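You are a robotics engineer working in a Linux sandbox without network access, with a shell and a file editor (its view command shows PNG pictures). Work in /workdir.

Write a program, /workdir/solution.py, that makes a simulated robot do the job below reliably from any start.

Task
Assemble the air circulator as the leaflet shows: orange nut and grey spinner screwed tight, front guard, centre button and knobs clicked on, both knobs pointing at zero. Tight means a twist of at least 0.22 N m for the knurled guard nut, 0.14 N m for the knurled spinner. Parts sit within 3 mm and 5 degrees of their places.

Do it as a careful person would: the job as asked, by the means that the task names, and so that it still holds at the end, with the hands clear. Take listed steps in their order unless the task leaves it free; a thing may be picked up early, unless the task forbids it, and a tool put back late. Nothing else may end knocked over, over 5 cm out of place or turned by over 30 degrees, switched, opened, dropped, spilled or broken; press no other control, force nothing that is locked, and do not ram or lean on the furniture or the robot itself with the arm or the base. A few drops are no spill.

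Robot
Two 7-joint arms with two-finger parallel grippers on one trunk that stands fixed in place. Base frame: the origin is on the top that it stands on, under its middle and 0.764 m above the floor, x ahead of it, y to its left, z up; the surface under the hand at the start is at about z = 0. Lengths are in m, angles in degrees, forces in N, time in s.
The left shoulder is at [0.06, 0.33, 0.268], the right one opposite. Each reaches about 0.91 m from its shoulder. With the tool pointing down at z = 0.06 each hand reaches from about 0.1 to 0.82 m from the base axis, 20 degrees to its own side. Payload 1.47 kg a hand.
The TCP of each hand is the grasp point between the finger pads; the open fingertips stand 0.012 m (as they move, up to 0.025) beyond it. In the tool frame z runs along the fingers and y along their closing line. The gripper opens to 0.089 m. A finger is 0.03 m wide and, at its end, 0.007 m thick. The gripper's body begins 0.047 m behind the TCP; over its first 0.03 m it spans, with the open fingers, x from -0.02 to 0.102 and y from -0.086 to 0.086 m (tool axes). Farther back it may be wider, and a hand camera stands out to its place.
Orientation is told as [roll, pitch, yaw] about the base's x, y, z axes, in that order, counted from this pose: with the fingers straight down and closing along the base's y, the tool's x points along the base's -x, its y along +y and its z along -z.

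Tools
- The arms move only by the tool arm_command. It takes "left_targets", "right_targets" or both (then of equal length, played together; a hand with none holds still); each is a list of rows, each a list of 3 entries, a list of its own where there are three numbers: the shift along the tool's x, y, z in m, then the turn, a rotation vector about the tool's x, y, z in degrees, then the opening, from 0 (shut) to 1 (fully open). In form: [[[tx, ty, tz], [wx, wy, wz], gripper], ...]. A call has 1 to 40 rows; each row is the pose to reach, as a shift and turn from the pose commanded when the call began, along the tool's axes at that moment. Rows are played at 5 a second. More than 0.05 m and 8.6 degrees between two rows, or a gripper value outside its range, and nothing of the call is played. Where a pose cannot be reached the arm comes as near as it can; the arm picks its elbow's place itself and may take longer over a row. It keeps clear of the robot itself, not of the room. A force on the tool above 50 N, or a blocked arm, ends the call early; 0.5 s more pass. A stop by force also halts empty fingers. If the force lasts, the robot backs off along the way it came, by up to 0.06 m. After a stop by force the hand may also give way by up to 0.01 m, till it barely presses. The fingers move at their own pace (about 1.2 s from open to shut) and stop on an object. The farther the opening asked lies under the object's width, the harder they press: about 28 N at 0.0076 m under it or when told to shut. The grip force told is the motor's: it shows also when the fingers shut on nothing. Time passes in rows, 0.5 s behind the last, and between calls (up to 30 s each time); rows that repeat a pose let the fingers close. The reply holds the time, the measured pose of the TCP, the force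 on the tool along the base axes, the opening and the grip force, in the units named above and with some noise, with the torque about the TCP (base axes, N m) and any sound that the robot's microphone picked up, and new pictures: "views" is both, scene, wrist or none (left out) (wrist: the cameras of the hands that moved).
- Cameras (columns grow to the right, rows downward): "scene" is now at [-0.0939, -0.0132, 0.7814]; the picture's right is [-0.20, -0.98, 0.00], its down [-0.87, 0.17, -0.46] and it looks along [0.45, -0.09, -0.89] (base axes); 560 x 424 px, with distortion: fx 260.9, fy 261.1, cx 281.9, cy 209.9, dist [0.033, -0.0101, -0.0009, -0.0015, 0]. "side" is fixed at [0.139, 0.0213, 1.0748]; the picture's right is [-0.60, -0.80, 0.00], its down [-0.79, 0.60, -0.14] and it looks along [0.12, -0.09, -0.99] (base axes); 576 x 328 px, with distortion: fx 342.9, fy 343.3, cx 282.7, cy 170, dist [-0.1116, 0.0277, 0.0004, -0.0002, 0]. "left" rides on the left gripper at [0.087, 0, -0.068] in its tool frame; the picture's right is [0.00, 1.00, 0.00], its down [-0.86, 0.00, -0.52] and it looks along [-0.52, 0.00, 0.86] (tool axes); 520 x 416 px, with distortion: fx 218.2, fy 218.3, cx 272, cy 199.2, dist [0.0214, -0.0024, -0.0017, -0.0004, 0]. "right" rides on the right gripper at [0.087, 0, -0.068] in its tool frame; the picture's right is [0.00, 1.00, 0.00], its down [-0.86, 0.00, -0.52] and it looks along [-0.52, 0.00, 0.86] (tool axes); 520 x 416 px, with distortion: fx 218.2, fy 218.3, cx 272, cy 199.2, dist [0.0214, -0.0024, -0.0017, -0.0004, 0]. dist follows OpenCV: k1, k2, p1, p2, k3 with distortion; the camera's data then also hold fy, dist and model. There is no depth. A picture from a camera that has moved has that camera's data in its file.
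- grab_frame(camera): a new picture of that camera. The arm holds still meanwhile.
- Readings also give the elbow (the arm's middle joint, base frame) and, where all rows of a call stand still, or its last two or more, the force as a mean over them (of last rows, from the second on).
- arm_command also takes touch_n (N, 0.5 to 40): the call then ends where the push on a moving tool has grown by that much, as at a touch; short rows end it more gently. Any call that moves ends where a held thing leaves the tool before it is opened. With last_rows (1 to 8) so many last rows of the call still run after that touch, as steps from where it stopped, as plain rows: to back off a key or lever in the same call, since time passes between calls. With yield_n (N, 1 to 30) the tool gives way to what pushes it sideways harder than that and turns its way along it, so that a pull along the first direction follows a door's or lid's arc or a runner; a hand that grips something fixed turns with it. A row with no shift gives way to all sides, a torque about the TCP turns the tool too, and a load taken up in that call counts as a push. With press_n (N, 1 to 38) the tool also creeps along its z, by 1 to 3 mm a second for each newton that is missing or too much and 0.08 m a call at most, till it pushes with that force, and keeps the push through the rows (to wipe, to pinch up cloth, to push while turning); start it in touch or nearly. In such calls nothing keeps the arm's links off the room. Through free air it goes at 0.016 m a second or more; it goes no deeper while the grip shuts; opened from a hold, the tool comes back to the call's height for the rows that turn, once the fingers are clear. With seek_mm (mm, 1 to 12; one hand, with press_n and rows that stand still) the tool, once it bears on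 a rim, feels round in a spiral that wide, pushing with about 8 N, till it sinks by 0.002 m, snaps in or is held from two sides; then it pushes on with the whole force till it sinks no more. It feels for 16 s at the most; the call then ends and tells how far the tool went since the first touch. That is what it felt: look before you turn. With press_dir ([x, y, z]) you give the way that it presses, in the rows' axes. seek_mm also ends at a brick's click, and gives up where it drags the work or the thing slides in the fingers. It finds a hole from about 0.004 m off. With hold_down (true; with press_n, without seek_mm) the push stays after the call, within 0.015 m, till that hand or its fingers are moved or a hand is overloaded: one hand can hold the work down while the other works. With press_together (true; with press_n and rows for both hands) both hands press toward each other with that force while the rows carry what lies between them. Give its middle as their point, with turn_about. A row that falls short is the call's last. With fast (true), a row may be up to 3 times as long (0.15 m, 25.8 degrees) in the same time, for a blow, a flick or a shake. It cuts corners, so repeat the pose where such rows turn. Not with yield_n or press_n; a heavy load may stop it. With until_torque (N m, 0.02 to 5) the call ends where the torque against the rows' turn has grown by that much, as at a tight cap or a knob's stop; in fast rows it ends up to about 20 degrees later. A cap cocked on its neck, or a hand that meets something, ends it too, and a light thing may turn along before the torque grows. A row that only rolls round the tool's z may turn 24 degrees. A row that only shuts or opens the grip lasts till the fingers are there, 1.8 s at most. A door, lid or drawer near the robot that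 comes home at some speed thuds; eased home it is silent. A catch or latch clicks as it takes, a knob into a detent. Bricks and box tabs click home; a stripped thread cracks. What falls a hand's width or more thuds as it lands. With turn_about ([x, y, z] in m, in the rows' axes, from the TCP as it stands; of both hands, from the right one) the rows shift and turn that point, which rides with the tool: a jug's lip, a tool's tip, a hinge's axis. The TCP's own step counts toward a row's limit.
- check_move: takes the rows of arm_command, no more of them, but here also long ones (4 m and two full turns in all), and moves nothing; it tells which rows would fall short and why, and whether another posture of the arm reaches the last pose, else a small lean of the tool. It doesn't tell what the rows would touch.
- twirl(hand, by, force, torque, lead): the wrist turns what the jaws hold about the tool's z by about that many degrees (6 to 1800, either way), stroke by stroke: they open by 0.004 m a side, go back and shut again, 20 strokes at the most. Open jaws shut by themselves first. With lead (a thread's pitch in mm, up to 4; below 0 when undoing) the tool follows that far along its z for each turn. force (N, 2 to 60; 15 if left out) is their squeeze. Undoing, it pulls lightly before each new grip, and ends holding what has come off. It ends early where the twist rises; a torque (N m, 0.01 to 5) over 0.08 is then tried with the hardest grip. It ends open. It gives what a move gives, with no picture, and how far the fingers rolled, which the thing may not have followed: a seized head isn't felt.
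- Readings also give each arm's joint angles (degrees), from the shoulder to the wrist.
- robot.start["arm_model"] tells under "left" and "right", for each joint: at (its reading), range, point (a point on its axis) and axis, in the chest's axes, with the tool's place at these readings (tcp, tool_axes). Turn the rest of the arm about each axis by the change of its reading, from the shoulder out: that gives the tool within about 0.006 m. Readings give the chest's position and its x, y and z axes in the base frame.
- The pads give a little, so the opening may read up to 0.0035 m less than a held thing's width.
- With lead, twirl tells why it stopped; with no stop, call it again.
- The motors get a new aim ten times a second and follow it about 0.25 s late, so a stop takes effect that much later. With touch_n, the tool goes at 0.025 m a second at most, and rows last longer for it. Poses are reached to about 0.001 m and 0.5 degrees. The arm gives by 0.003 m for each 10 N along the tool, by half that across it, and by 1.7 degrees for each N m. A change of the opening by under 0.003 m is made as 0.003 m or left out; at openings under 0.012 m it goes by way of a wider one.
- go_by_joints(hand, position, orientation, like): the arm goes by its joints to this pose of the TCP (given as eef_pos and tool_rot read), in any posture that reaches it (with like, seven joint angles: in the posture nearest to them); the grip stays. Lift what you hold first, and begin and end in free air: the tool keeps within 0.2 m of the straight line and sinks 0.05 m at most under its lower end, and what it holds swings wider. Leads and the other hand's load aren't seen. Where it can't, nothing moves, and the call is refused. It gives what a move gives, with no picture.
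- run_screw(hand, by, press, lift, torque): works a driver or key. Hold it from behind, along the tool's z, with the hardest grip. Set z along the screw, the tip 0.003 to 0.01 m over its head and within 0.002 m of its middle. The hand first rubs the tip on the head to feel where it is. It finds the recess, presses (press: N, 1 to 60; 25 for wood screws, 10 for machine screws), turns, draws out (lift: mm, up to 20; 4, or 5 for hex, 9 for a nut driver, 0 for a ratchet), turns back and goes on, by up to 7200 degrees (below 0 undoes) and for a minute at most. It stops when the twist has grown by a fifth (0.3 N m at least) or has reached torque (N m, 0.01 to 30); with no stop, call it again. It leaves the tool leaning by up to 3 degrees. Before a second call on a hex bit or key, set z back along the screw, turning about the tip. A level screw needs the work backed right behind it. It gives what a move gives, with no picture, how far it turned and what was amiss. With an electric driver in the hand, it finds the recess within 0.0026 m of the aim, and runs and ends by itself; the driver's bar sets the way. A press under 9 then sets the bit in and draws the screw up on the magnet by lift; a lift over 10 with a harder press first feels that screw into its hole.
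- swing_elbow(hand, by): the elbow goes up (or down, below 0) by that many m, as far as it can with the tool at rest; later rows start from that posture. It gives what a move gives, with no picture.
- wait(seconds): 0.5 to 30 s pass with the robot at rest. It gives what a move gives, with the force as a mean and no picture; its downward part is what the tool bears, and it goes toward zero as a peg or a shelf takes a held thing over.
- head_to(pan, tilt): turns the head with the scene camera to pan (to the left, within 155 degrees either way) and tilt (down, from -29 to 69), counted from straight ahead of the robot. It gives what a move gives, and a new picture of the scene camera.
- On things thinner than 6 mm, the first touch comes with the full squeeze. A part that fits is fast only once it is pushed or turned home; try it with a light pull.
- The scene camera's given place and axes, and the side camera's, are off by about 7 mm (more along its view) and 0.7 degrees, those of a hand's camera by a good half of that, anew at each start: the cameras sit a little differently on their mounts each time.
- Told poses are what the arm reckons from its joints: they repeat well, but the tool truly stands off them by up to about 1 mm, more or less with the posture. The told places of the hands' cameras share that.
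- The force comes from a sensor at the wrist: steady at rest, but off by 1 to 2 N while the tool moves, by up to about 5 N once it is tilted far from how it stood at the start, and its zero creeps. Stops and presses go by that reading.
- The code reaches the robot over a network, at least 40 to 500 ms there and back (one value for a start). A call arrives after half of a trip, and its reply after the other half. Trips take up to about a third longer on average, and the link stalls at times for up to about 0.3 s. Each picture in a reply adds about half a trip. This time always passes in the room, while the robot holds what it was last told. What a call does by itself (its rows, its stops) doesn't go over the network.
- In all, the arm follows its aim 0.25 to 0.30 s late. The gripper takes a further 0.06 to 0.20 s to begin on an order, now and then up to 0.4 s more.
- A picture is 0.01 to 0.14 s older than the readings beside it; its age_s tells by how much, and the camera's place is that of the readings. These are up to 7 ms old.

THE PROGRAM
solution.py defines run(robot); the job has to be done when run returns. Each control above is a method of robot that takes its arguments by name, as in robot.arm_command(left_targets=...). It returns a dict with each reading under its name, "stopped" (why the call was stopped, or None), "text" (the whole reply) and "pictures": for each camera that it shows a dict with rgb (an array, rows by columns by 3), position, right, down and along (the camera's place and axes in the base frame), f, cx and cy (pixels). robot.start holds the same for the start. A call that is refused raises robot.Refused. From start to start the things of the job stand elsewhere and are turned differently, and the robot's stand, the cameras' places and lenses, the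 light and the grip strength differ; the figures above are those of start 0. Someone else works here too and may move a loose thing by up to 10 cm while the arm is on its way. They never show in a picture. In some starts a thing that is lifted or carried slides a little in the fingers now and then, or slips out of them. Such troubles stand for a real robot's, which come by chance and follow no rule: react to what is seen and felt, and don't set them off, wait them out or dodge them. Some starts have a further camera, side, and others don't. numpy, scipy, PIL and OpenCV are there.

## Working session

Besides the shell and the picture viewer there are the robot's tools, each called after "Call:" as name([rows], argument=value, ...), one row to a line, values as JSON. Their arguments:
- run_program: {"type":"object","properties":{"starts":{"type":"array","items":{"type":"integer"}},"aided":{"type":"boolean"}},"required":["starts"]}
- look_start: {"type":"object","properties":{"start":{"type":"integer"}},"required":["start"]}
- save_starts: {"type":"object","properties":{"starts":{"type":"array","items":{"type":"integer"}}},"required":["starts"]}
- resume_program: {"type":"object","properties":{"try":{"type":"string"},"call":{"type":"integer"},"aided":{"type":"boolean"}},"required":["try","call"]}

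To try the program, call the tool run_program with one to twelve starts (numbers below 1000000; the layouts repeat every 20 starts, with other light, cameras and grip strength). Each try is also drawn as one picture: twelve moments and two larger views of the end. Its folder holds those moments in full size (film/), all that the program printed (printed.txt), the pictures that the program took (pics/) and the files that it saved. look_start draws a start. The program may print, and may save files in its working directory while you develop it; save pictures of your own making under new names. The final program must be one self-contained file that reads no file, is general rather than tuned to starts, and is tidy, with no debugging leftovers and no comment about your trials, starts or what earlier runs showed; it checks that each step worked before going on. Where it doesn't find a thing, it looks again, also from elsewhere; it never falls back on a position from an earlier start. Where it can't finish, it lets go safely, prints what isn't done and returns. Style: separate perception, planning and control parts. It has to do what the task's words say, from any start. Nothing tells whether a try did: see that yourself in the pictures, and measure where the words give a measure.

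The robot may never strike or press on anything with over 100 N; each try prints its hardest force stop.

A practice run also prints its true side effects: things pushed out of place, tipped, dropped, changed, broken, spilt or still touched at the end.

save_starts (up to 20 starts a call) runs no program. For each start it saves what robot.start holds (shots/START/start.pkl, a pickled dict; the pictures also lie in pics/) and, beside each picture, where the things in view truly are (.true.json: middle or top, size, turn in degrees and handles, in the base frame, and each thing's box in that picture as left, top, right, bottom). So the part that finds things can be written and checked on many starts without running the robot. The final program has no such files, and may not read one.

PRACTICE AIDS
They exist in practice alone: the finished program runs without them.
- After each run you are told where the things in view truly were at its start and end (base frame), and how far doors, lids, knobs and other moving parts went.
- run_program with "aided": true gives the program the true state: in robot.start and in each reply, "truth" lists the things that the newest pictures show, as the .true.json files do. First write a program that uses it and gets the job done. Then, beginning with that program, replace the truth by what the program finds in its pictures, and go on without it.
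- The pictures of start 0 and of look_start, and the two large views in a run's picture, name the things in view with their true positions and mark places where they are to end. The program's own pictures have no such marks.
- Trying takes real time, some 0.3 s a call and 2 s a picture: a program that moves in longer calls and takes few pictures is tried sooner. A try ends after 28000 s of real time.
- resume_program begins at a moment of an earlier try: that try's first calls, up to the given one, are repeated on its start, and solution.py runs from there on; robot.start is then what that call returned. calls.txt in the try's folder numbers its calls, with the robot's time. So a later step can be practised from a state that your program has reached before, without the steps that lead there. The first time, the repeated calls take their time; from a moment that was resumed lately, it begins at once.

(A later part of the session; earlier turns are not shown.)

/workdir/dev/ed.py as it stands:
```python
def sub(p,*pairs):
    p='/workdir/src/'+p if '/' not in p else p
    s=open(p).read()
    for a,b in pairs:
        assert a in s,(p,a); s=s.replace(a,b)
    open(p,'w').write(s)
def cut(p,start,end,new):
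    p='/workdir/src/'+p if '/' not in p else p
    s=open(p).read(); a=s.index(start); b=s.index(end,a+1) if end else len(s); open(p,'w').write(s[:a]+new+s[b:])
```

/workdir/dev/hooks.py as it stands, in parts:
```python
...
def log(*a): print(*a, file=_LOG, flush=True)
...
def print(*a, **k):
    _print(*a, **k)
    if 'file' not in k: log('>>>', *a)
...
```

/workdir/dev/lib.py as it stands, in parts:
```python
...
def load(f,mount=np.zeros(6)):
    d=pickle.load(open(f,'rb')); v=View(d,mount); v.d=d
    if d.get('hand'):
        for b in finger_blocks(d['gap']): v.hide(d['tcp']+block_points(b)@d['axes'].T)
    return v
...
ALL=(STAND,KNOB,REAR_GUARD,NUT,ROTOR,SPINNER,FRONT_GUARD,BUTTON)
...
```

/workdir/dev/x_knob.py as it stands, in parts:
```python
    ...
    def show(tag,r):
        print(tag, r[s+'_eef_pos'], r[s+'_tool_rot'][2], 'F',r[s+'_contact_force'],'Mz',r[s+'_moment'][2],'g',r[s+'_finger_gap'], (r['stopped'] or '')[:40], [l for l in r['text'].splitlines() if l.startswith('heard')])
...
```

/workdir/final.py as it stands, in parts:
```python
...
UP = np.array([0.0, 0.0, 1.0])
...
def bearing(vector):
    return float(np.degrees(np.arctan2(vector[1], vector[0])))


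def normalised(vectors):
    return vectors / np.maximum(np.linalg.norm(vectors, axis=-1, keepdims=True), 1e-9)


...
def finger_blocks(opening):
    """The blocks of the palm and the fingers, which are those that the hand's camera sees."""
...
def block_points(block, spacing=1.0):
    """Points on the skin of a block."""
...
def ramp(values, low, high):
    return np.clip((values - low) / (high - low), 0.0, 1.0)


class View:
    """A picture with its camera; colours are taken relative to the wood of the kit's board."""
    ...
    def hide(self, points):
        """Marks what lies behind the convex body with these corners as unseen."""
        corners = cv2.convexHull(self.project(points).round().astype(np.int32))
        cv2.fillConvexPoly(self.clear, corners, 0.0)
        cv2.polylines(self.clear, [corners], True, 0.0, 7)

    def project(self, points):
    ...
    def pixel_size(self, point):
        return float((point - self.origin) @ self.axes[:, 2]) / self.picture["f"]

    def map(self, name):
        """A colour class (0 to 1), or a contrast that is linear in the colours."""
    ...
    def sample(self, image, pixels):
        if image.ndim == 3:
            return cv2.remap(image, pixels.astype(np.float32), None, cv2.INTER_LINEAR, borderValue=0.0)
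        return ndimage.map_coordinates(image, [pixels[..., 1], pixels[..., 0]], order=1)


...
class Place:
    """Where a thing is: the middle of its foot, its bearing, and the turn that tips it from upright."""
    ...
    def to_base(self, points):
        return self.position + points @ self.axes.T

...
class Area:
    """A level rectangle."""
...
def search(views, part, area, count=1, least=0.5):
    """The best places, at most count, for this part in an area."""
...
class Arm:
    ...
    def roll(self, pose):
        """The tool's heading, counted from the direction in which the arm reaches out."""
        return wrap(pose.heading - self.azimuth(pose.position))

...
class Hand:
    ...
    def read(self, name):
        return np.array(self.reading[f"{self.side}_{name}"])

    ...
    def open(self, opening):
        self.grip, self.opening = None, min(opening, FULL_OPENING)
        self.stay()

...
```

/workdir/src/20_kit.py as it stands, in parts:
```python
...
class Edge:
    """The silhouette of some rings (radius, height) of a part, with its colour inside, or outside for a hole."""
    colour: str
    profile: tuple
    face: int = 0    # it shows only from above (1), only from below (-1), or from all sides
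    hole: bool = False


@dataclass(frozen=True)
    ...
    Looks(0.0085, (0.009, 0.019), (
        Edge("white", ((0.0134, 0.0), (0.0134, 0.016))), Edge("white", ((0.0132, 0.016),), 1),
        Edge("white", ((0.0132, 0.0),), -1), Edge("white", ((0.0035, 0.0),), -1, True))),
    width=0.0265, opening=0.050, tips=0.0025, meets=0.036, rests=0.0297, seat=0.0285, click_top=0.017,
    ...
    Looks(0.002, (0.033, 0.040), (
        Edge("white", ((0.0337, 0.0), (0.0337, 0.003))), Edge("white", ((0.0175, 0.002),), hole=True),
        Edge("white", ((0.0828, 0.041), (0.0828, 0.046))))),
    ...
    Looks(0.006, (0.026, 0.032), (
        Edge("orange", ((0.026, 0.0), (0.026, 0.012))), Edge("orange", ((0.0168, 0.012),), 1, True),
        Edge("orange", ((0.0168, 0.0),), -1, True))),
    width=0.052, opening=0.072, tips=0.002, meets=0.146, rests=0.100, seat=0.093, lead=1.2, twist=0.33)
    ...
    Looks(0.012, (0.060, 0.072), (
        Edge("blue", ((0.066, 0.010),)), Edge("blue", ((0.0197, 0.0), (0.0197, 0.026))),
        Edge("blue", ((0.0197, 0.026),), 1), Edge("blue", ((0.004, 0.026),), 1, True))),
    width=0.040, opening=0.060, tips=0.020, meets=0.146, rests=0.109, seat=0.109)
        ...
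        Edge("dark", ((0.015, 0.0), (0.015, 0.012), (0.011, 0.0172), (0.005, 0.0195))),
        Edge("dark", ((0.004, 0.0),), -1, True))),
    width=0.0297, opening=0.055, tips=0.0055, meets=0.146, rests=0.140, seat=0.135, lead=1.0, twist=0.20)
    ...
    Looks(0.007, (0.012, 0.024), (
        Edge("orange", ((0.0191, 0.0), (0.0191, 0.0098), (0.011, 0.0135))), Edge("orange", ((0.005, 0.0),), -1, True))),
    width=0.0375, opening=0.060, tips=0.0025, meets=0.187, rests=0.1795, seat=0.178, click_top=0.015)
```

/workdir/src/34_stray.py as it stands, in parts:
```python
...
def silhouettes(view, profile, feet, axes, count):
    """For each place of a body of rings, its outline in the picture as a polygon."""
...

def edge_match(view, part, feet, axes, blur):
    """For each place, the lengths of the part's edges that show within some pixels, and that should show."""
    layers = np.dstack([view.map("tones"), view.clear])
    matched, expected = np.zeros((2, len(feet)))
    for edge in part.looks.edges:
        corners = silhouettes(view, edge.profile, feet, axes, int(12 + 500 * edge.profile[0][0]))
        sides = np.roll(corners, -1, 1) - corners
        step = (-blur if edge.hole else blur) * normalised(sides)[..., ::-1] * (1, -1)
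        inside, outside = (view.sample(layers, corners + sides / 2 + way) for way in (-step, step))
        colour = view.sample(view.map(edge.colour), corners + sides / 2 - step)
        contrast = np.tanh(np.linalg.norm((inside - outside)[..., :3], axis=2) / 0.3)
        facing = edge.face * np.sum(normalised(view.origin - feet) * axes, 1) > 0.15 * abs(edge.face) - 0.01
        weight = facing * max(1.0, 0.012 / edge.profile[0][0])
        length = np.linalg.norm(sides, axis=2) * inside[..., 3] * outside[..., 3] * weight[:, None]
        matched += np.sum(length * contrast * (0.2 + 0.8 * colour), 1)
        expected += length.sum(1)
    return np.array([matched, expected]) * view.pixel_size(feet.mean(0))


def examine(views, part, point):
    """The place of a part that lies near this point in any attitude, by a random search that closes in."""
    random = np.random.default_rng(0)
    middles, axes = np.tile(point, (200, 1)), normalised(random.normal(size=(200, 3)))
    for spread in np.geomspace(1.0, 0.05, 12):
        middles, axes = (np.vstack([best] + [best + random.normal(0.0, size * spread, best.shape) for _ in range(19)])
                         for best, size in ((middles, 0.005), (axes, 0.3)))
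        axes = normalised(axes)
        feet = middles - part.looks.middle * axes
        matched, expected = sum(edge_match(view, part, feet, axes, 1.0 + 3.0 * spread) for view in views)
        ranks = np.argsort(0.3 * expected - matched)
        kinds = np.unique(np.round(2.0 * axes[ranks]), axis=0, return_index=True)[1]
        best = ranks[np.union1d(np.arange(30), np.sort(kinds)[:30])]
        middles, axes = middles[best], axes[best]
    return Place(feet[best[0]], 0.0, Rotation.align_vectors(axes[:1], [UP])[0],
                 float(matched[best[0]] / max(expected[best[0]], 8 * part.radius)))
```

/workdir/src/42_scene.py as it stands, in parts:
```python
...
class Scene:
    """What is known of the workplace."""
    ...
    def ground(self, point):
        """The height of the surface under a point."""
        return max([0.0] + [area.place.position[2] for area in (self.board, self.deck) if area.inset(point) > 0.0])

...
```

```bash
cd /workdir; cat > dev/cases.py <<'E'
exec(open('dev/lib.py').read())
import re
P={p.name:p for p in ALL}
def ld(f):
    d=pickle.load(open(f,'rb')); v=View(d,d['mount'],d['wood']); v.d=d; v.f=f
    for b in finger_blocks(d['gap']): v.hide(d['tcp']+block_points(b)@d['axes'].T)
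    return v
def cases(pattern):
    """each FOUND: part, close view files, first view files, true centre, true tilt"""
    out=[]
    for d in sorted(glob.glob('runs/'+pattern)):
        looks=[]
        for n,l in enumerate(open(d+'/log.txt')):
            m=re.search(r'look (\d+_\S+\.pkl)',l)
            if m and ('look_round' in m[1] or 'board_view' in m[1]): looks.append(d+'/'+m[1])
            if 'STATE' in l: looks=[]
            m=re.search(r'FOUND lost (\w+) astray \w+ ([a-z ]+) \[(.*?)\] .*err \[(.*?)\] true tilt (\d+)',l)
            if m and len(looks)>=3:
                c=np.array(m[3].split(),float); e=np.array(m[4].split(),float)/1e3
                out.append(dict(name=f"{d[5:8]}/{d.split('start')[1]}:{n+1}",part=P[m[2]],close=looks[-3:],first=looks[:3],centre=c-e,tilt=int(m[5]),ok=m[1]=='False' and np.linalg.norm(e)<0.02))
    return out
def crop(v,c,half,size=150):
    px=v.project(c); h=half/v.pixel_size(c); k=size/(2*h)
    return cv2.warpAffine(np.ascontiguousarray(v.picture['rgb'][:,:,::-1]),np.array([[k,0,size/2-k*px[0]],[0,k,size/2-k*px[1]]]),(size,size),flags=cv2.INTER_CUBIC)
def distinct(cs):
    out=[]
    for c in cs:
        if not any(o['name'].split(':')[0]==c['name'].split(':')[0] and o['part'] is c['part'] and np.linalg.norm(o['centre']-c['centre'])<0.002 and abs(o['tilt']-c['tilt'])<5 for o in out): out.append(c)
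    return out
E
cat > dev/v4.py <<'E'
exec(open('dev/cases.py').read())
cs=[c for c in distinct(cases(sys.argv[1])) if c['ok'] and sys.argv[2] in c['part'].name]; cs.sort(key=lambda c:c['tilt']); ims=[]
if len(sys.argv)>3: cs=[cs[int(k)] for k in np.linspace(0,len(cs)-1,int(sys.argv[3]))]
for c in cs:
    for k,f in enumerate(c['close']):
        im=crop(ld(f),c['centre'],c['part'].radius*1.6,170)
        if k==0: cv2.putText(im,f"{c['name']} t{c['tilt']}",(2,12),0,0.42,(0,255,255),1)
        ims.append(im)
print(len(cs)); tile(ims,9,'v/a.png')
E
python dev/v4.py '051_*' spinner 12; cp v/a.png v/b.png; python dev/v4.py '051_*' knob 9; cp v/a.png v/c.png; python dev/v4.py '051_*' button 9; python - <<'E'
import cv2,numpy as np
cv2.imwrite('/workdir/v/a.png',np.vstack([cv2.imread(f'/workdir/v/{k}.png') for k in 'ca']))
E
```

```text
12
9
9
```

View /workdir/v/b.png

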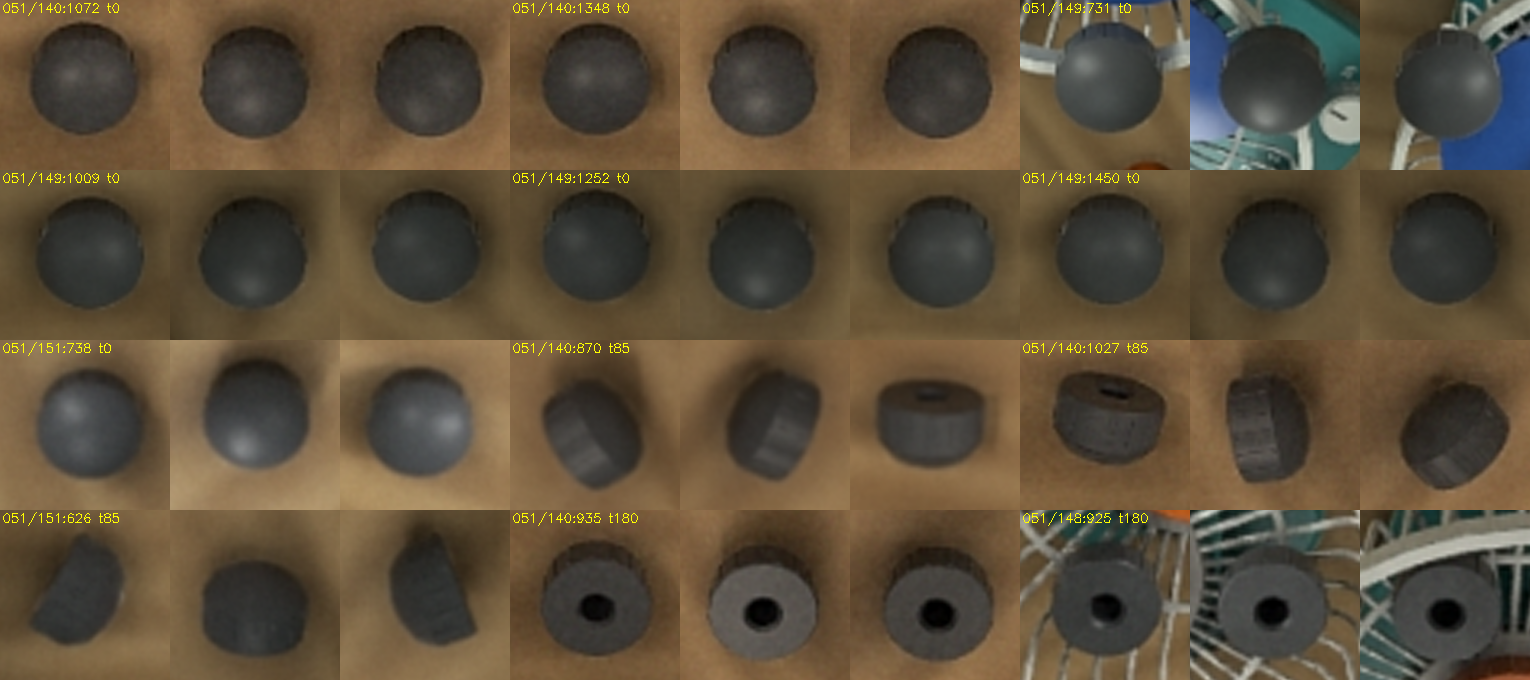

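View /workdir/v/a.png

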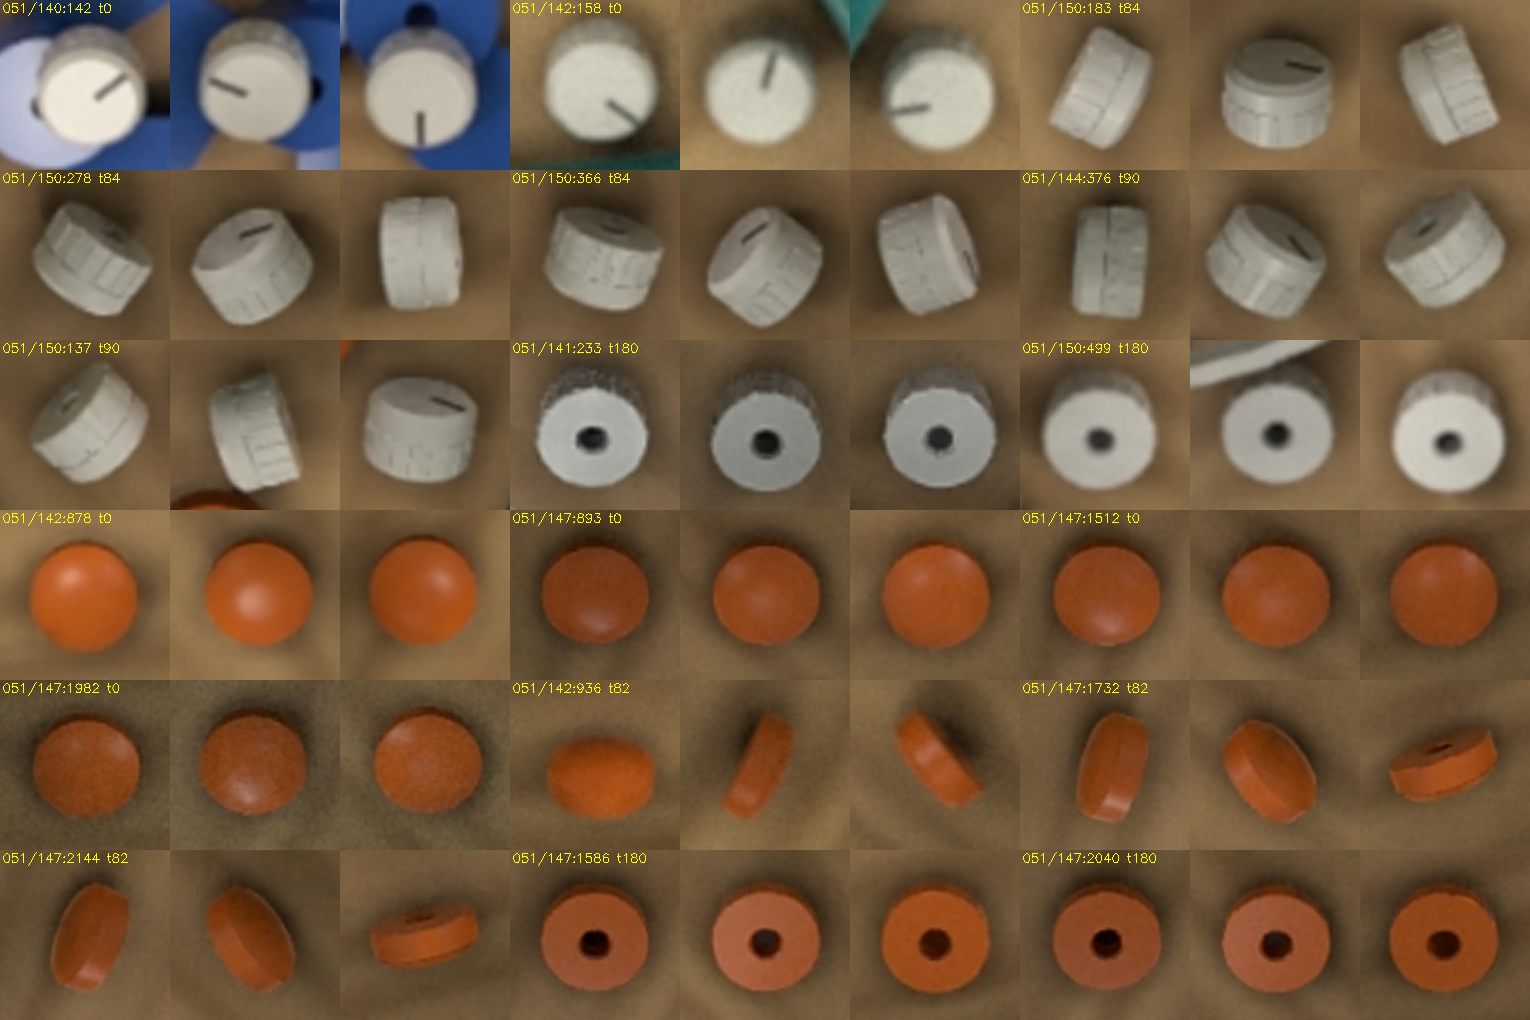

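```bash
cd /workdir; python dev/v4.py '05[01]_*' rotor 6 && cp v/a.png v/b.png; python dev/v4.py '051_*' nut 6; python - <<'E'
import cv2,numpy as np
cv2.imwrite('/workdir/v/a.png',np.vstack([cv2.imread(f'/workdir/v/{k}.png') for k in 'ba']))
E
```

```text
6
6
```

View /workdir/v/a.png

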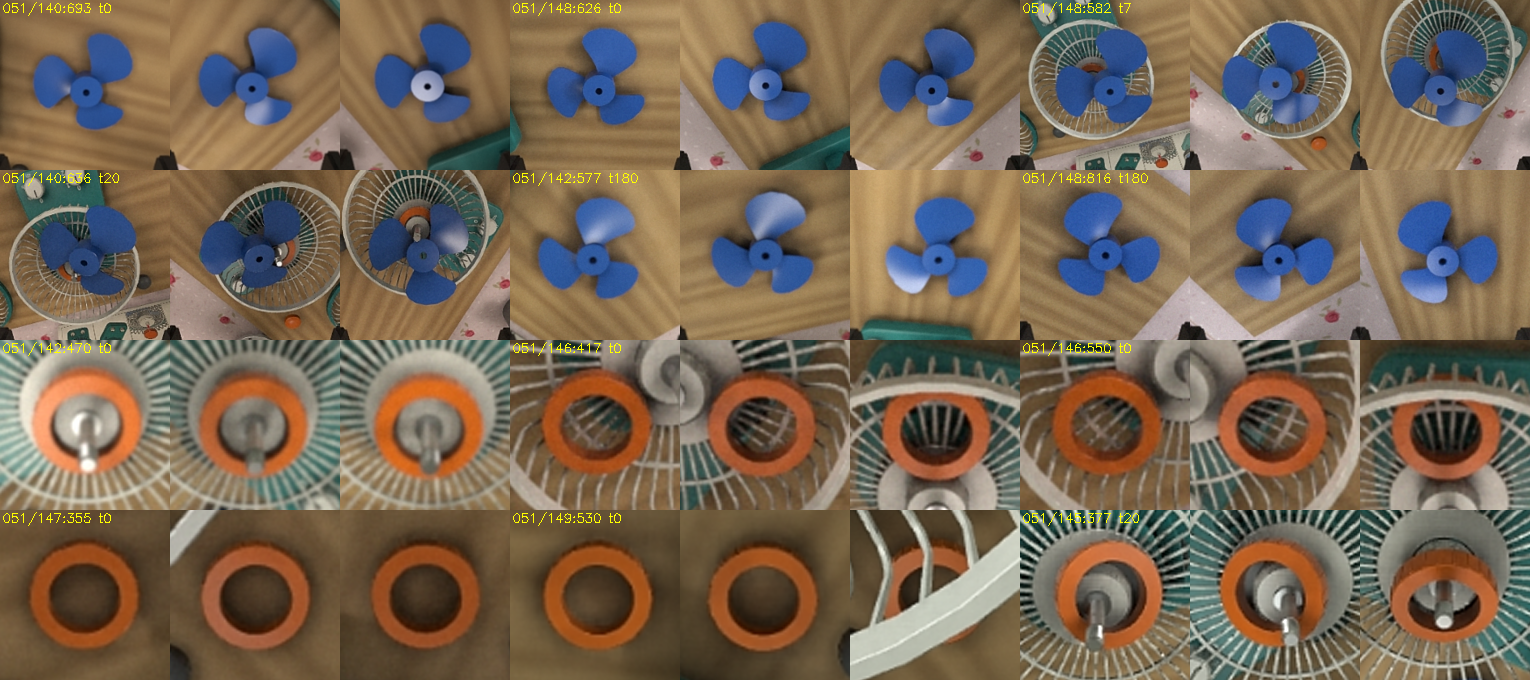

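```bash
cd /workdir; cat > /tmp/e.py <<'E'
exec(open('dev/ed.py').read())
cut('34_stray.py',"def edge_match",None,'''def edge_match(view, part, feet, axes, blur):
    """For each place, the lengths of the part's edges that show within some pixels, and that should show."""
    layers = np.dstack([view.map("tones"), view.clear])
    matched, expected = np.zeros((2, len(feet)))
    for edge in part.looks.edges:
        corners = silhouettes(view, edge.profile, feet, axes, int(12 + 500 * edge.profile[0][0]))
        sides = np.roll(corners, -1, 1) - corners
        middles, step = corners + sides / 2, blur * normalised(sides)[..., ::-1] * (1, -1)
        inside, outside = (view.sample(layers, middles + way) for way in (-step, step))
        if edge.kind == "bore":
            shows = ramp((outside - inside)[..., :3].mean(2), 0.03, 0.3)
        else:
            body = middles + (1.5 if edge.kind == "hole" else -1.5) * step
            shows = (np.tanh(np.linalg.norm((inside - outside)[..., :3], axis=2) / 0.3)
                     * (0.2 + 0.8 * view.sample(view.map(edge.colour), body)))
        facing = ramp(edge.face * np.sum(normalised(view.origin - feet) * axes, 1), 0.1, 0.4) if edge.face else 1.0
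        length = np.linalg.norm(sides, axis=2) * inside[..., 3] * outside[..., 3]
        matched += facing * edge.weight * np.sum(length * shows, 1)
        expected += facing * edge.weight * length.sum(1)
    return np.array([matched, expected]) * view.pixel_size(feet.mean(0))


def laid_down(part, middles, axes, ground):
    """These places of a part, each changed to the nearest way in which it can rest on flat ground."""
    upward = np.round(axes[:, 2] / 1.3) if part.small else np.sign(axes[:, 2])
    level = normalised(axes * (1.0, 1.0, 0.0)) + 0.07 * UP
    heights = np.choose(upward.astype(int), [part.radius, part.looks.middle, part.height - part.looks.middle], mode="wrap")
    return (np.column_stack([middles[:, :2], ground + heights]),
            normalised(np.where(upward[:, None], upward[:, None] * UP, level)))


def examine(views, part, point, ground=None):
    """The place of a part near this point, at rest on the ground or else in any attitude, by a random search."""
    random = np.random.default_rng(0)
    middles, axes = np.tile(point, (100, 1)), normalised(random.normal(size=(100, 3)))
    for spread in np.geomspace(1.0, 0.05, 12):
        middles, axes = (np.vstack([best] + [best + random.normal(0.0, size * spread, best.shape) for _ in range(19)])
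                         for best, size in ((middles, 0.005), (axes, 0.3)))
        axes = normalised(axes)
        if ground is not None:
            middles, axes = laid_down(part, middles, axes, ground)
        feet = middles - part.looks.middle * axes
        matched, expected = sum(edge_match(view, part, feet, axes, 1.0 + 3.0 * spread) for view in views)
        ranks = np.argsort(NULL * expected - matched)
        kinds = np.unique(np.round(2.0 * axes[ranks]), axis=0, return_index=True)[1]
        best = ranks[np.union1d(np.arange(30), np.sort(kinds)[:30])]
        middles, axes = middles[best], axes[best]
    return Place(feet[best[0]], 0.0, Rotation.align_vectors(axes[:1], [UP])[0],
                 float(matched[best[0]] / max(expected[best[0]], 8 * part.radius)))
NULL = 0.4
''')
sub('20_kit.py',('''    """The silhouette of some rings (radius, height) of a part, with its colour inside, or outside for a hole."""''','''    """The silhouette of some rings (radius, height) of a part."""'''),
('''    face: int = 0    # it shows only from above (1), only from below (-1), or from all sides
    hole: bool = False
''','''    face: int = 0        # it shows only from above (1), only from below (-1), or from all sides
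    kind: str = "rim"    # the colour lies inside a rim and round a hole; a bore is dark
    weight: float = 1.0
'''),
('''        Edge("white", ((0.0134, 0.0), (0.0134, 0.016))), Edge("white", ((0.0132, 0.016),), 1),
        Edge("white", ((0.0132, 0.0),), -1), Edge("white", ((0.0035, 0.0),), -1, True))),''',
'''        Edge("white", ((0.0134, 0.0), (0.0134, 0.0155), (0.0115, 0.017))), Edge("white", ((0.0033, 0.0),), -1, "bore", 3.0))),'''),
('Edge("white", ((0.0175, 0.002),), hole=True)','Edge("white", ((0.0175, 0.002),), 0, "hole")'),
('((0.0168, 0.012),), 1, True)','((0.0168, 0.012),), 1, "hole")'),('((0.0168, 0.0),), -1, True)','((0.0168, 0.0),), -1, "hole")'),
('''        Edge("blue", ((0.066, 0.010),)), Edge("blue", ((0.0197, 0.0), (0.0197, 0.026))),
        Edge("blue", ((0.0197, 0.026),), 1), Edge("blue", ((0.004, 0.026),), 1, True))),''',
'''        Edge("blue", ((0.066, 0.013),), weight=0.5), Edge("blue", ((0.0197, 0.026),), 1),
        Edge("blue", ((0.004, 0.026),), 1, "bore", 5.0))),'''),
('Edge("dark", ((0.004, 0.0),), -1, True)','Edge("dark", ((0.0043, 0.0),), -1, "bore", 3.0)'),
('Edge("orange", ((0.005, 0.0),), -1, True))),','\n        Edge("orange", ((0.005, 0.0),), -1, "bore", 3.0))),'),(', \n',',\n'))
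E
python /tmp/e.py; cat > dev/t_ex.py <<'E'
exec(open('dev/cases.py').read())
import multiprocessing as mp
exec(sys.argv[3] if len(sys.argv)>3 else '')
def scene_at(v):
    st=v.d['state']; u=lambda p:None if p is None else Place(p[0],p[1],Rotation.from_quat(p[2]),p[3]); sc=Scene(); sc.stand=u(st['stand']); sc.board=Area(u(st['board'][0]),st['board'][1])
    for i,s in zip(sc.items,st['items']): i.place=u(s[0]); i.lost,i.astray,i.turns,i.mounted=s[1:]
    return sc,sc.items[st['held']]
def one(c):
    vs=[ld(f) for f in c['close']]; sc,it=scene_at(vs[0]); part=c['part']; p=it.middle
    r=[examine(vs,part,p,sc.ground(p)),examine(vs,part,p)]
    s=f"{c['name']:13s} {part.name[:7]:7s} {'ok ' if c['ok'] else 'NEG'} t{c['tilt']:3d} z{c['centre'][2]*1e3:4.0f}"
    for pl in r: s+=f" | t{pl.tilt:4.0f} b{bearing(pl.axes[:,2]):5.0f} q{pl.quality:.2f} e{np.linalg.norm(pl.to_base(part.height/2*UP)-c['centre'])*1e3:5.1f}"
    return s
if __name__=='__main__':
    cs=[c for c in distinct(cases(sys.argv[1])) if re.search(sys.argv[2],c['part'].name)]; cs.sort(key=lambda c:(c['part'].name,c['ok'],c['tilt']))
    with mp.Pool(2) as pool: print('\n'.join(pool.map(one,cs)))
E
export OMP_NUM_THREADS=1; time python dev/t_ex.py '051_*' 'knob|spinner|button'
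```

```text
051/142:878   centre  ok  t  0 z  17 | t   0 b    0 q0.90 e  1.5 | t   2 b -111 q0.90 e  1.4
051/147:769   centre  ok  t  0 z 182 | t 180 b    0 q0.34 e138.1 | t   7 b  -38 q0.94 e  2.2
051/147:893   centre  ok  t  0 z  17 | t   0 b    0 q0.82 e  0.5 | t   1 b  149 q0.83 e  0.6
051/147:1049  centre  ok  t  0 z  17 | t   0 b    0 q0.84 e  1.0 | t   1 b  104 q0.85 e  1.3
051/147:1205  centre  ok  t  0 z  17 | t   0 b    0 q0.84 e  1.0 | t   4 b  -10 q0.84 e  0.8
051/147:1512  centre  ok  t  0 z  17 | t   0 b    0 q0.83 e  0.7 | t   4 b -139 q0.83 e  1.0
051/147:1805  centre  ok  t  0 z  17 | t   0 b    0 q0.82 e  0.6 | t   4 b  -14 q0.84 e  0.6
051/147:1982  centre  ok  t  0 z  17 | t   0 b    0 q0.86 e  1.3 | t   8 b -169 q0.87 e  0.8
051/147:2221  centre  ok  t  0 z  17 | t   0 b    0 q0.82 e  0.8 | t   4 b  147 q0.83 e  1.0
051/147:2295  centre  ok  t  0 z  17 | t   0 b    0 q0.82 e  0.6 | t   3 b  -87 q0.84 e  1.0
051/142:936   centre  ok  t 82 z  27 | t  86 b  175 q0.81 e  2.2 | t  80 b  175 q0.86 e  2.2
051/147:1123  centre  ok  t 82 z  27 | t  86 b  166 q0.84 e  1.2 | t  83 b  167 q0.86 e  2.0
051/147:1355  centre  ok  t 82 z  27 | t  86 b  167 q0.83 e  1.2 | t  82 b  166 q0.87 e  1.7
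051/147:1732  centre  ok  t 82 z  27 | t  86 b  -12 q0.78 e  1.1 | t  86 b   -9 q0.80 e  2.3
051/147:1938  centre  ok  t 82 z  27 | t  86 b   -9 q0.83 e  1.6 | t  84 b  -11 q0.86 e  2.7
051/147:2144  centre  ok  t 82 z  27 | t  86 b   -9 q0.78 e  1.2 | t  84 b   -8 q0.80 e  1.5
051/147:815   centre  ok  t 90 z  28 | t  86 b  -13 q0.78 e  0.8 | t  93 b  -11 q0.81 e  2.2
051/147:969   centre  ok  t 90 z  28 | t  86 b  161 q0.76 e  0.9 | t  96 b  167 q0.77 e  1.3
051/147:1586  centre  ok  t180 z  17 | t 180 b    0 q0.91 e  0.6 | t 179 b  -60 q0.91 e  0.3
051/147:1661  centre  ok  t180 z  17 | t 180 b    0 q0.91 e  1.0 | t 179 b -170 q0.91 e  0.9
051/147:1878  centre  ok  t180 z  17 | t 180 b    0 q0.90 e  0.7 | t 176 b -148 q0.90 e  0.4
051/147:2040  centre  ok  t180 z  17 | t 180 b    0 q0.89 e  1.1 | t 177 b  105 q0.89 e  0.7
051/143:144   knob    NEG t 84 z  22 | t  86 b  -17 q0.54 e100.9 | t  78 b    1 q0.64 e106.1
051/140:142   knob    ok  t  0 z  44 | t  86 b  -54 q0.47 e 24.4 | t  73 b -112 q0.76 e  4.7
051/140:190   knob    ok  t  0 z  18 | t  86 b    5 q0.71 e  4.8 | t  74 b  147 q0.77 e  5.7
051/142:158   knob    ok  t  0 z  18 | t  86 b  102 q0.75 e  5.8 | t  54 b   90 q0.79 e  4.5
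051/144:216   knob    ok  t  0 z  18 | t   0 b    0 q0.73 e  0.5 | t  42 b  -75 q0.80 e  5.2
051/150:183   knob    ok  t 84 z  22 | t  86 b  -40 q0.77 e  1.2 | t  86 b  -40 q0.81 e  3.1
051/150:234   knob    ok  t 84 z  22 | t  86 b   73 q0.75 e  1.5 | t  88 b   69 q0.81 e  3.4
051/150:278   knob    ok  t 84 z  22 | t  86 b   73 q0.74 e  2.0 | t  85 b   75 q0.81 e  4.0
051/150:323   knob    ok  t 84 z  22 | t  86 b   62 q0.71 e  1.9 | t  79 b   61 q0.80 e  4.4
051/150:366   knob    ok  t 84 z  22 | t  86 b   87 q0.75 e  2.0 | t  83 b   88 q0.82 e  4.0
051/150:426   knob    ok  t 84 z  22 | t  86 b  120 q0.71 e  1.4 | t  82 b  121 q0.78 e  3.3
051/144:376   knob    ok  t 90 z  22 | t  86 b   27 q0.67 e  1.4 | t  94 b   24 q0.69 e  3.2
051/144:434   knob    ok  t 90 z  22 | t  86 b  175 q0.74 e  1.5 | t 103 b  -13 q0.77 e  4.4
051/150:137   knob    ok  t 90 z  22 | t  86 b   95 q0.66 e  1.8 | t  84 b   94 q0.74 e  3.6
051/141:141   knob    ok  t161 z  21 | t 180 b    0 q0.65 e  5.1 | t 166 b  159 q0.91 e  2.8
051/141:233   knob    ok  t180 z  18 | t 180 b    0 q0.80 e  1.3 | t 164 b   -0 q0.82 e  2.4
051/144:160   knob    ok  t180 z  18 | t 180 b    0 q0.81 e  2.0 | t 169 b -137 q0.84 e  2.8
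051/150:499   knob    ok  t180 z  18 | t 180 b    0 q0.86 e  1.5 | t 171 b -166 q0.88 e  1.9
051/151:788   spinner NEG t  0 z  19 | t  86 b  -75 q0.37 e180.4 | t   9 b -117 q0.52 e178.0
051/140:1072  spinner ok  t  0 z  19 | t   0 b    0 q0.65 e  0.7 | t  39 b -171 q0.77 e  3.7
051/140:1250  spinner ok  t  0 z  19 | t   0 b    0 q0.63 e  1.9 | t  36 b -170 q0.73 e  3.2
051/140:1348  spinner ok  t  0 z  19 | t   0 b    0 q0.66 e  0.6 | t  40 b  152 q0.76 e  3.7
051/140:1409  spinner ok  t  0 z  19 | t   0 b    0 q0.63 e  1.8 | t  39 b  155 q0.74 e  2.8
051/149:731   spinner ok  t  0 z 155 | t  86 b  119 q0.23 e134.2 | t   6 b -151 q0.79 e  0.9
051/149:850   spinner ok  t  0 z  19 | t   0 b    0 q0.62 e  1.0 | t  36 b   33 q0.73 e  4.0
051/149:1009  spinner ok  t  0 z  19 | t   0 b    0 q0.62 e  1.0 | t  38 b   33 q0.74 e  4.1
051/149:1128  spinner ok  t  0 z  19 | t   0 b    0 q0.61 e  1.0 | t  36 b  134 q0.73 e  3.6
051/149:1252  spinner ok  t  0 z  19 | t   0 b    0 q0.66 e  1.8 | t  31 b  142 q0.75 e  3.1
051/149:1387  spinner ok  t  0 z  19 | t   0 b    0 q0.55 e  1.3 | t  36 b  127 q0.64 e  2.9
051/149:1450  spinner ok  t  0 z  19 | t   0 b    0 q0.62 e  0.8 | t  40 b  119 q0.74 e  4.0
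051/151:671   spinner ok  t  0 z  19 | t   0 b    0 q0.62 e  1.4 | t  45 b  112 q0.73 e  2.7
051/151:738   spinner ok  t  0 z  19 | t   0 b    0 q0.61 e  2.0 | t  40 b  110 q0.73 e  1.4
051/145:690   spinner ok  t 69 z 128 | t  86 b  -47 q0.38 e 80.9 | t  64 b -128 q0.76 e  3.1
051/140:870   spinner ok  t 85 z  24 | t  86 b   11 q0.59 e  1.7 | t  83 b    8 q0.64 e  2.4
051/140:981   spinner ok  t 85 z  24 | t  86 b  -16 q0.67 e  0.8 | t  89 b  -17 q0.72 e  2.6
051/140:1027  spinner ok  t 85 z  24 | t  86 b  -10 q0.70 e  0.6 | t  89 b  -14 q0.73 e  1.7
051/151:568   spinner ok  t 85 z  24 | t  86 b   -6 q0.68 e  1.1 | t 101 b    1 q0.71 e  2.0
051/151:626   spinner ok  t 85 z  24 | t  86 b   51 q0.66 e  1.0 | t  80 b   61 q0.69 e  1.2
051/140:806   spinner ok  t147 z 136 | t  86 b   41 q0.46 e114.6 | t 147 b   99 q0.86 e  0.8
051/140:935   spinner ok  t180 z  19 | t 180 b    0 q0.75 e  1.3 | t 174 b  103 q0.76 e  1.8
051/148:758   spinner ok  t180 z 112 | t  86 b   57 q0.42 e 59.9 | t 173 b  -30 q0.89 e  1.9
051/148:925   spinner ok  t180 z 112 | t  86 b   43 q0.56 e 62.4 | t 173 b  -22 q0.90 e  2.0
real	0m23.736s
user	0m44.519s
sys	0m1.706s
```

```bash
cd /workdir && wc -l src/* && cat mk.sh && cat src/34_stray.py
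```

```text
   78 src/10_geometry.py
   44 src/15_gripper.py
  183 src/20_kit.py
   81 src/30_view.py
  126 src/31_search.py
   99 src/32_fit.py
   91 src/34_stray.py
   82 src/40_kinematics.py
  148 src/42_scene.py
  319 src/44_planner.py
  185 src/50_hand.py
  222 src/52_workplace.py
  327 src/60_job.py
 1985 total
cat src/*.py > final.py; if [ "$1" = final ]; then cp final.py solution.py; else cat final.py dev/hooks.py > solution.py; fi; python -m py_compile solution.py && wc -l final.py


def blob_map(view, looks, grid, cell):
    """How much it looks, at each point of a level grid, like a blob of the part's colour that stands out."""
    pixels, (inner, outer) = view.project(grid), looks.radii
    colour, seen, tones = (view.sample(image, pixels) for image in (
        view.map(looks.edges[0].colour), view.clear, view.map("tones")))
    disc, ring = ring_kernel((0.0, inner), cell), ring_kernel((outer, outer + 0.007), cell)
    contrast = np.linalg.norm(cv2.filter2D(tones, -1, disc) - cv2.filter2D(tones, -1, ring), axis=2)
    alone = 1.0 - 0.6 * cv2.filter2D(colour, -1, ring)
    return cv2.filter2D(colour * seen, -1, disc) * alone * np.tanh(contrast / 0.3)


def blobs(views, part, area, count):
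    """The points over an area, at any height, round which most views show a blob like this part."""
    cell = max(0.003, part.looks.radii[0] / 8)
    grid = np.array([area.grid(cell) + z * UP for z in np.arange(0.0, 0.21, 0.007)])
    best = np.array([np.sort([blob_map(view, part.looks, layer, cell) for view in views], 0)[-3:] for layer in grid])
    score = best.mean(1) * (best[:, -2] > 0.2)
    points = []
    while len(points) < count and score.max() > 0.0:
        peak = np.unravel_index(score.argmax(), score.shape)
        near = np.linalg.norm((grid - grid[peak]) * (1.0, 1.0, 0.4), axis=3) < part.looks.radii[1]
        points.append(grid[near & (score > 0.95 * score[peak])].mean(0))
        score[near] = 0.0
    return points


def silhouettes(view, profile, feet, axes, count):
    """For each place of a body of rings, its outline in the picture as a polygon."""
    ray = feet.mean(0) - view.origin
    across = np.cross(view.axes[:, 1], ray)
    angles = np.linspace(0.0, 2 * np.pi, count, endpoint=False)[:, None]
    normals = normalised(np.cos(angles) * across + np.sin(angles) * np.cross(normalised(ray), across))
    along = (axes @ normals.T)[..., None]
    radii, heights = np.array(profile).T
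    ring = (along * heights + np.sqrt(1.0 - along ** 2) * radii).argmax(2)[..., None]
    spokes = normalised(normals - along * axes[:, None])
    return view.project(feet[:, None] + heights[ring] * axes[:, None] + radii[ring] * spokes)


def edge_match(view, part, feet, axes, blur):
    """For each place, the lengths of the part's edges that show within some pixels, and that should show."""
    layers = np.dstack([view.map("tones"), view.clear])
    matched, expected = np.zeros((2, len(feet)))
    for edge in part.looks.edges:
        corners = silhouettes(view, edge.profile, feet, axes, int(12 + 500 * edge.profile[0][0]))
        sides = np.roll(corners, -1, 1) - corners
        middles, step = corners + sides / 2, blur * normalised(sides)[..., ::-1] * (1, -1)
        inside, outside = (view.sample(layers, middles + way) for way in (-step, step))
        if edge.kind == "bore":
            shows = ramp((outside - inside)[..., :3].mean(2), 0.03, 0.3)
        else:
            body = middles + (1.5 if edge.kind == "hole" else -1.5) * step
            shows = (np.tanh(np.linalg.norm((inside - outside)[..., :3], axis=2) / 0.3)
                     * (0.2 + 0.8 * view.sample(view.map(edge.colour), body)))
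        facing = ramp(edge.face * np.sum(normalised(view.origin - feet) * axes, 1), 0.1, 0.4) if edge.face else 1.0
        length = np.linalg.norm(sides, axis=2) * inside[..., 3] * outside[..., 3]
        matched += facing * edge.weight * np.sum(length * shows, 1)
        expected += facing * edge.weight * length.sum(1)
    return np.array([matched, expected]) * view.pixel_size(feet.mean(0))


def laid_down(part, middles, axes, ground):
    """These places of a part, each changed to the nearest way in which it can rest on flat ground."""
    upward = np.round(axes[:, 2] / 1.3) if part.small else np.sign(axes[:, 2])
    level = normalised(axes * (1.0, 1.0, 0.0)) + 0.07 * UP
    heights = np.choose(upward.astype(int), [part.radius, part.looks.middle, part.height - part.looks.middle], mode="wrap")
    return (np.column_stack([middles[:, :2], ground + heights]),
            normalised(np.where(upward[:, None], upward[:, None] * UP, level)))


def examine(views, part, point, ground=None):
    """The place of a part near this point, at rest on the ground or else in any attitude, by a random search."""
    random = np.random.default_rng(0)
    middles, axes = np.tile(point, (100, 1)), normalised(random.normal(size=(100, 3)))
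    for spread in np.geomspace(1.0, 0.05, 12):
        middles, axes = (np.vstack([best] + [best + random.normal(0.0, size * spread, best.shape) for _ in range(19)])
                         for best, size in ((middles, 0.005), (axes, 0.3)))
        axes = normalised(axes)
        if ground is not None:
            middles, axes = laid_down(part, middles, axes, ground)
        feet = middles - part.looks.middle * axes
        matched, expected = sum(edge_match(view, part, feet, axes, 1.0 + 3.0 * spread) for view in views)
        ranks = np.argsort(NULL * expected - matched)
        kinds = np.unique(np.round(2.0 * axes[ranks]), axis=0, return_index=True)[1]
        best = ranks[np.union1d(np.arange(30), np.sort(kinds)[:30])]
        middles, axes = middles[best], axes[best]
    return Place(feet[best[0]], 0.0, Rotation.align_vectors(axes[:1], [UP])[0],
                 float(matched[best[0]] / max(expected[best[0]], 8 * part.radius)))
NULL = 0.4
```

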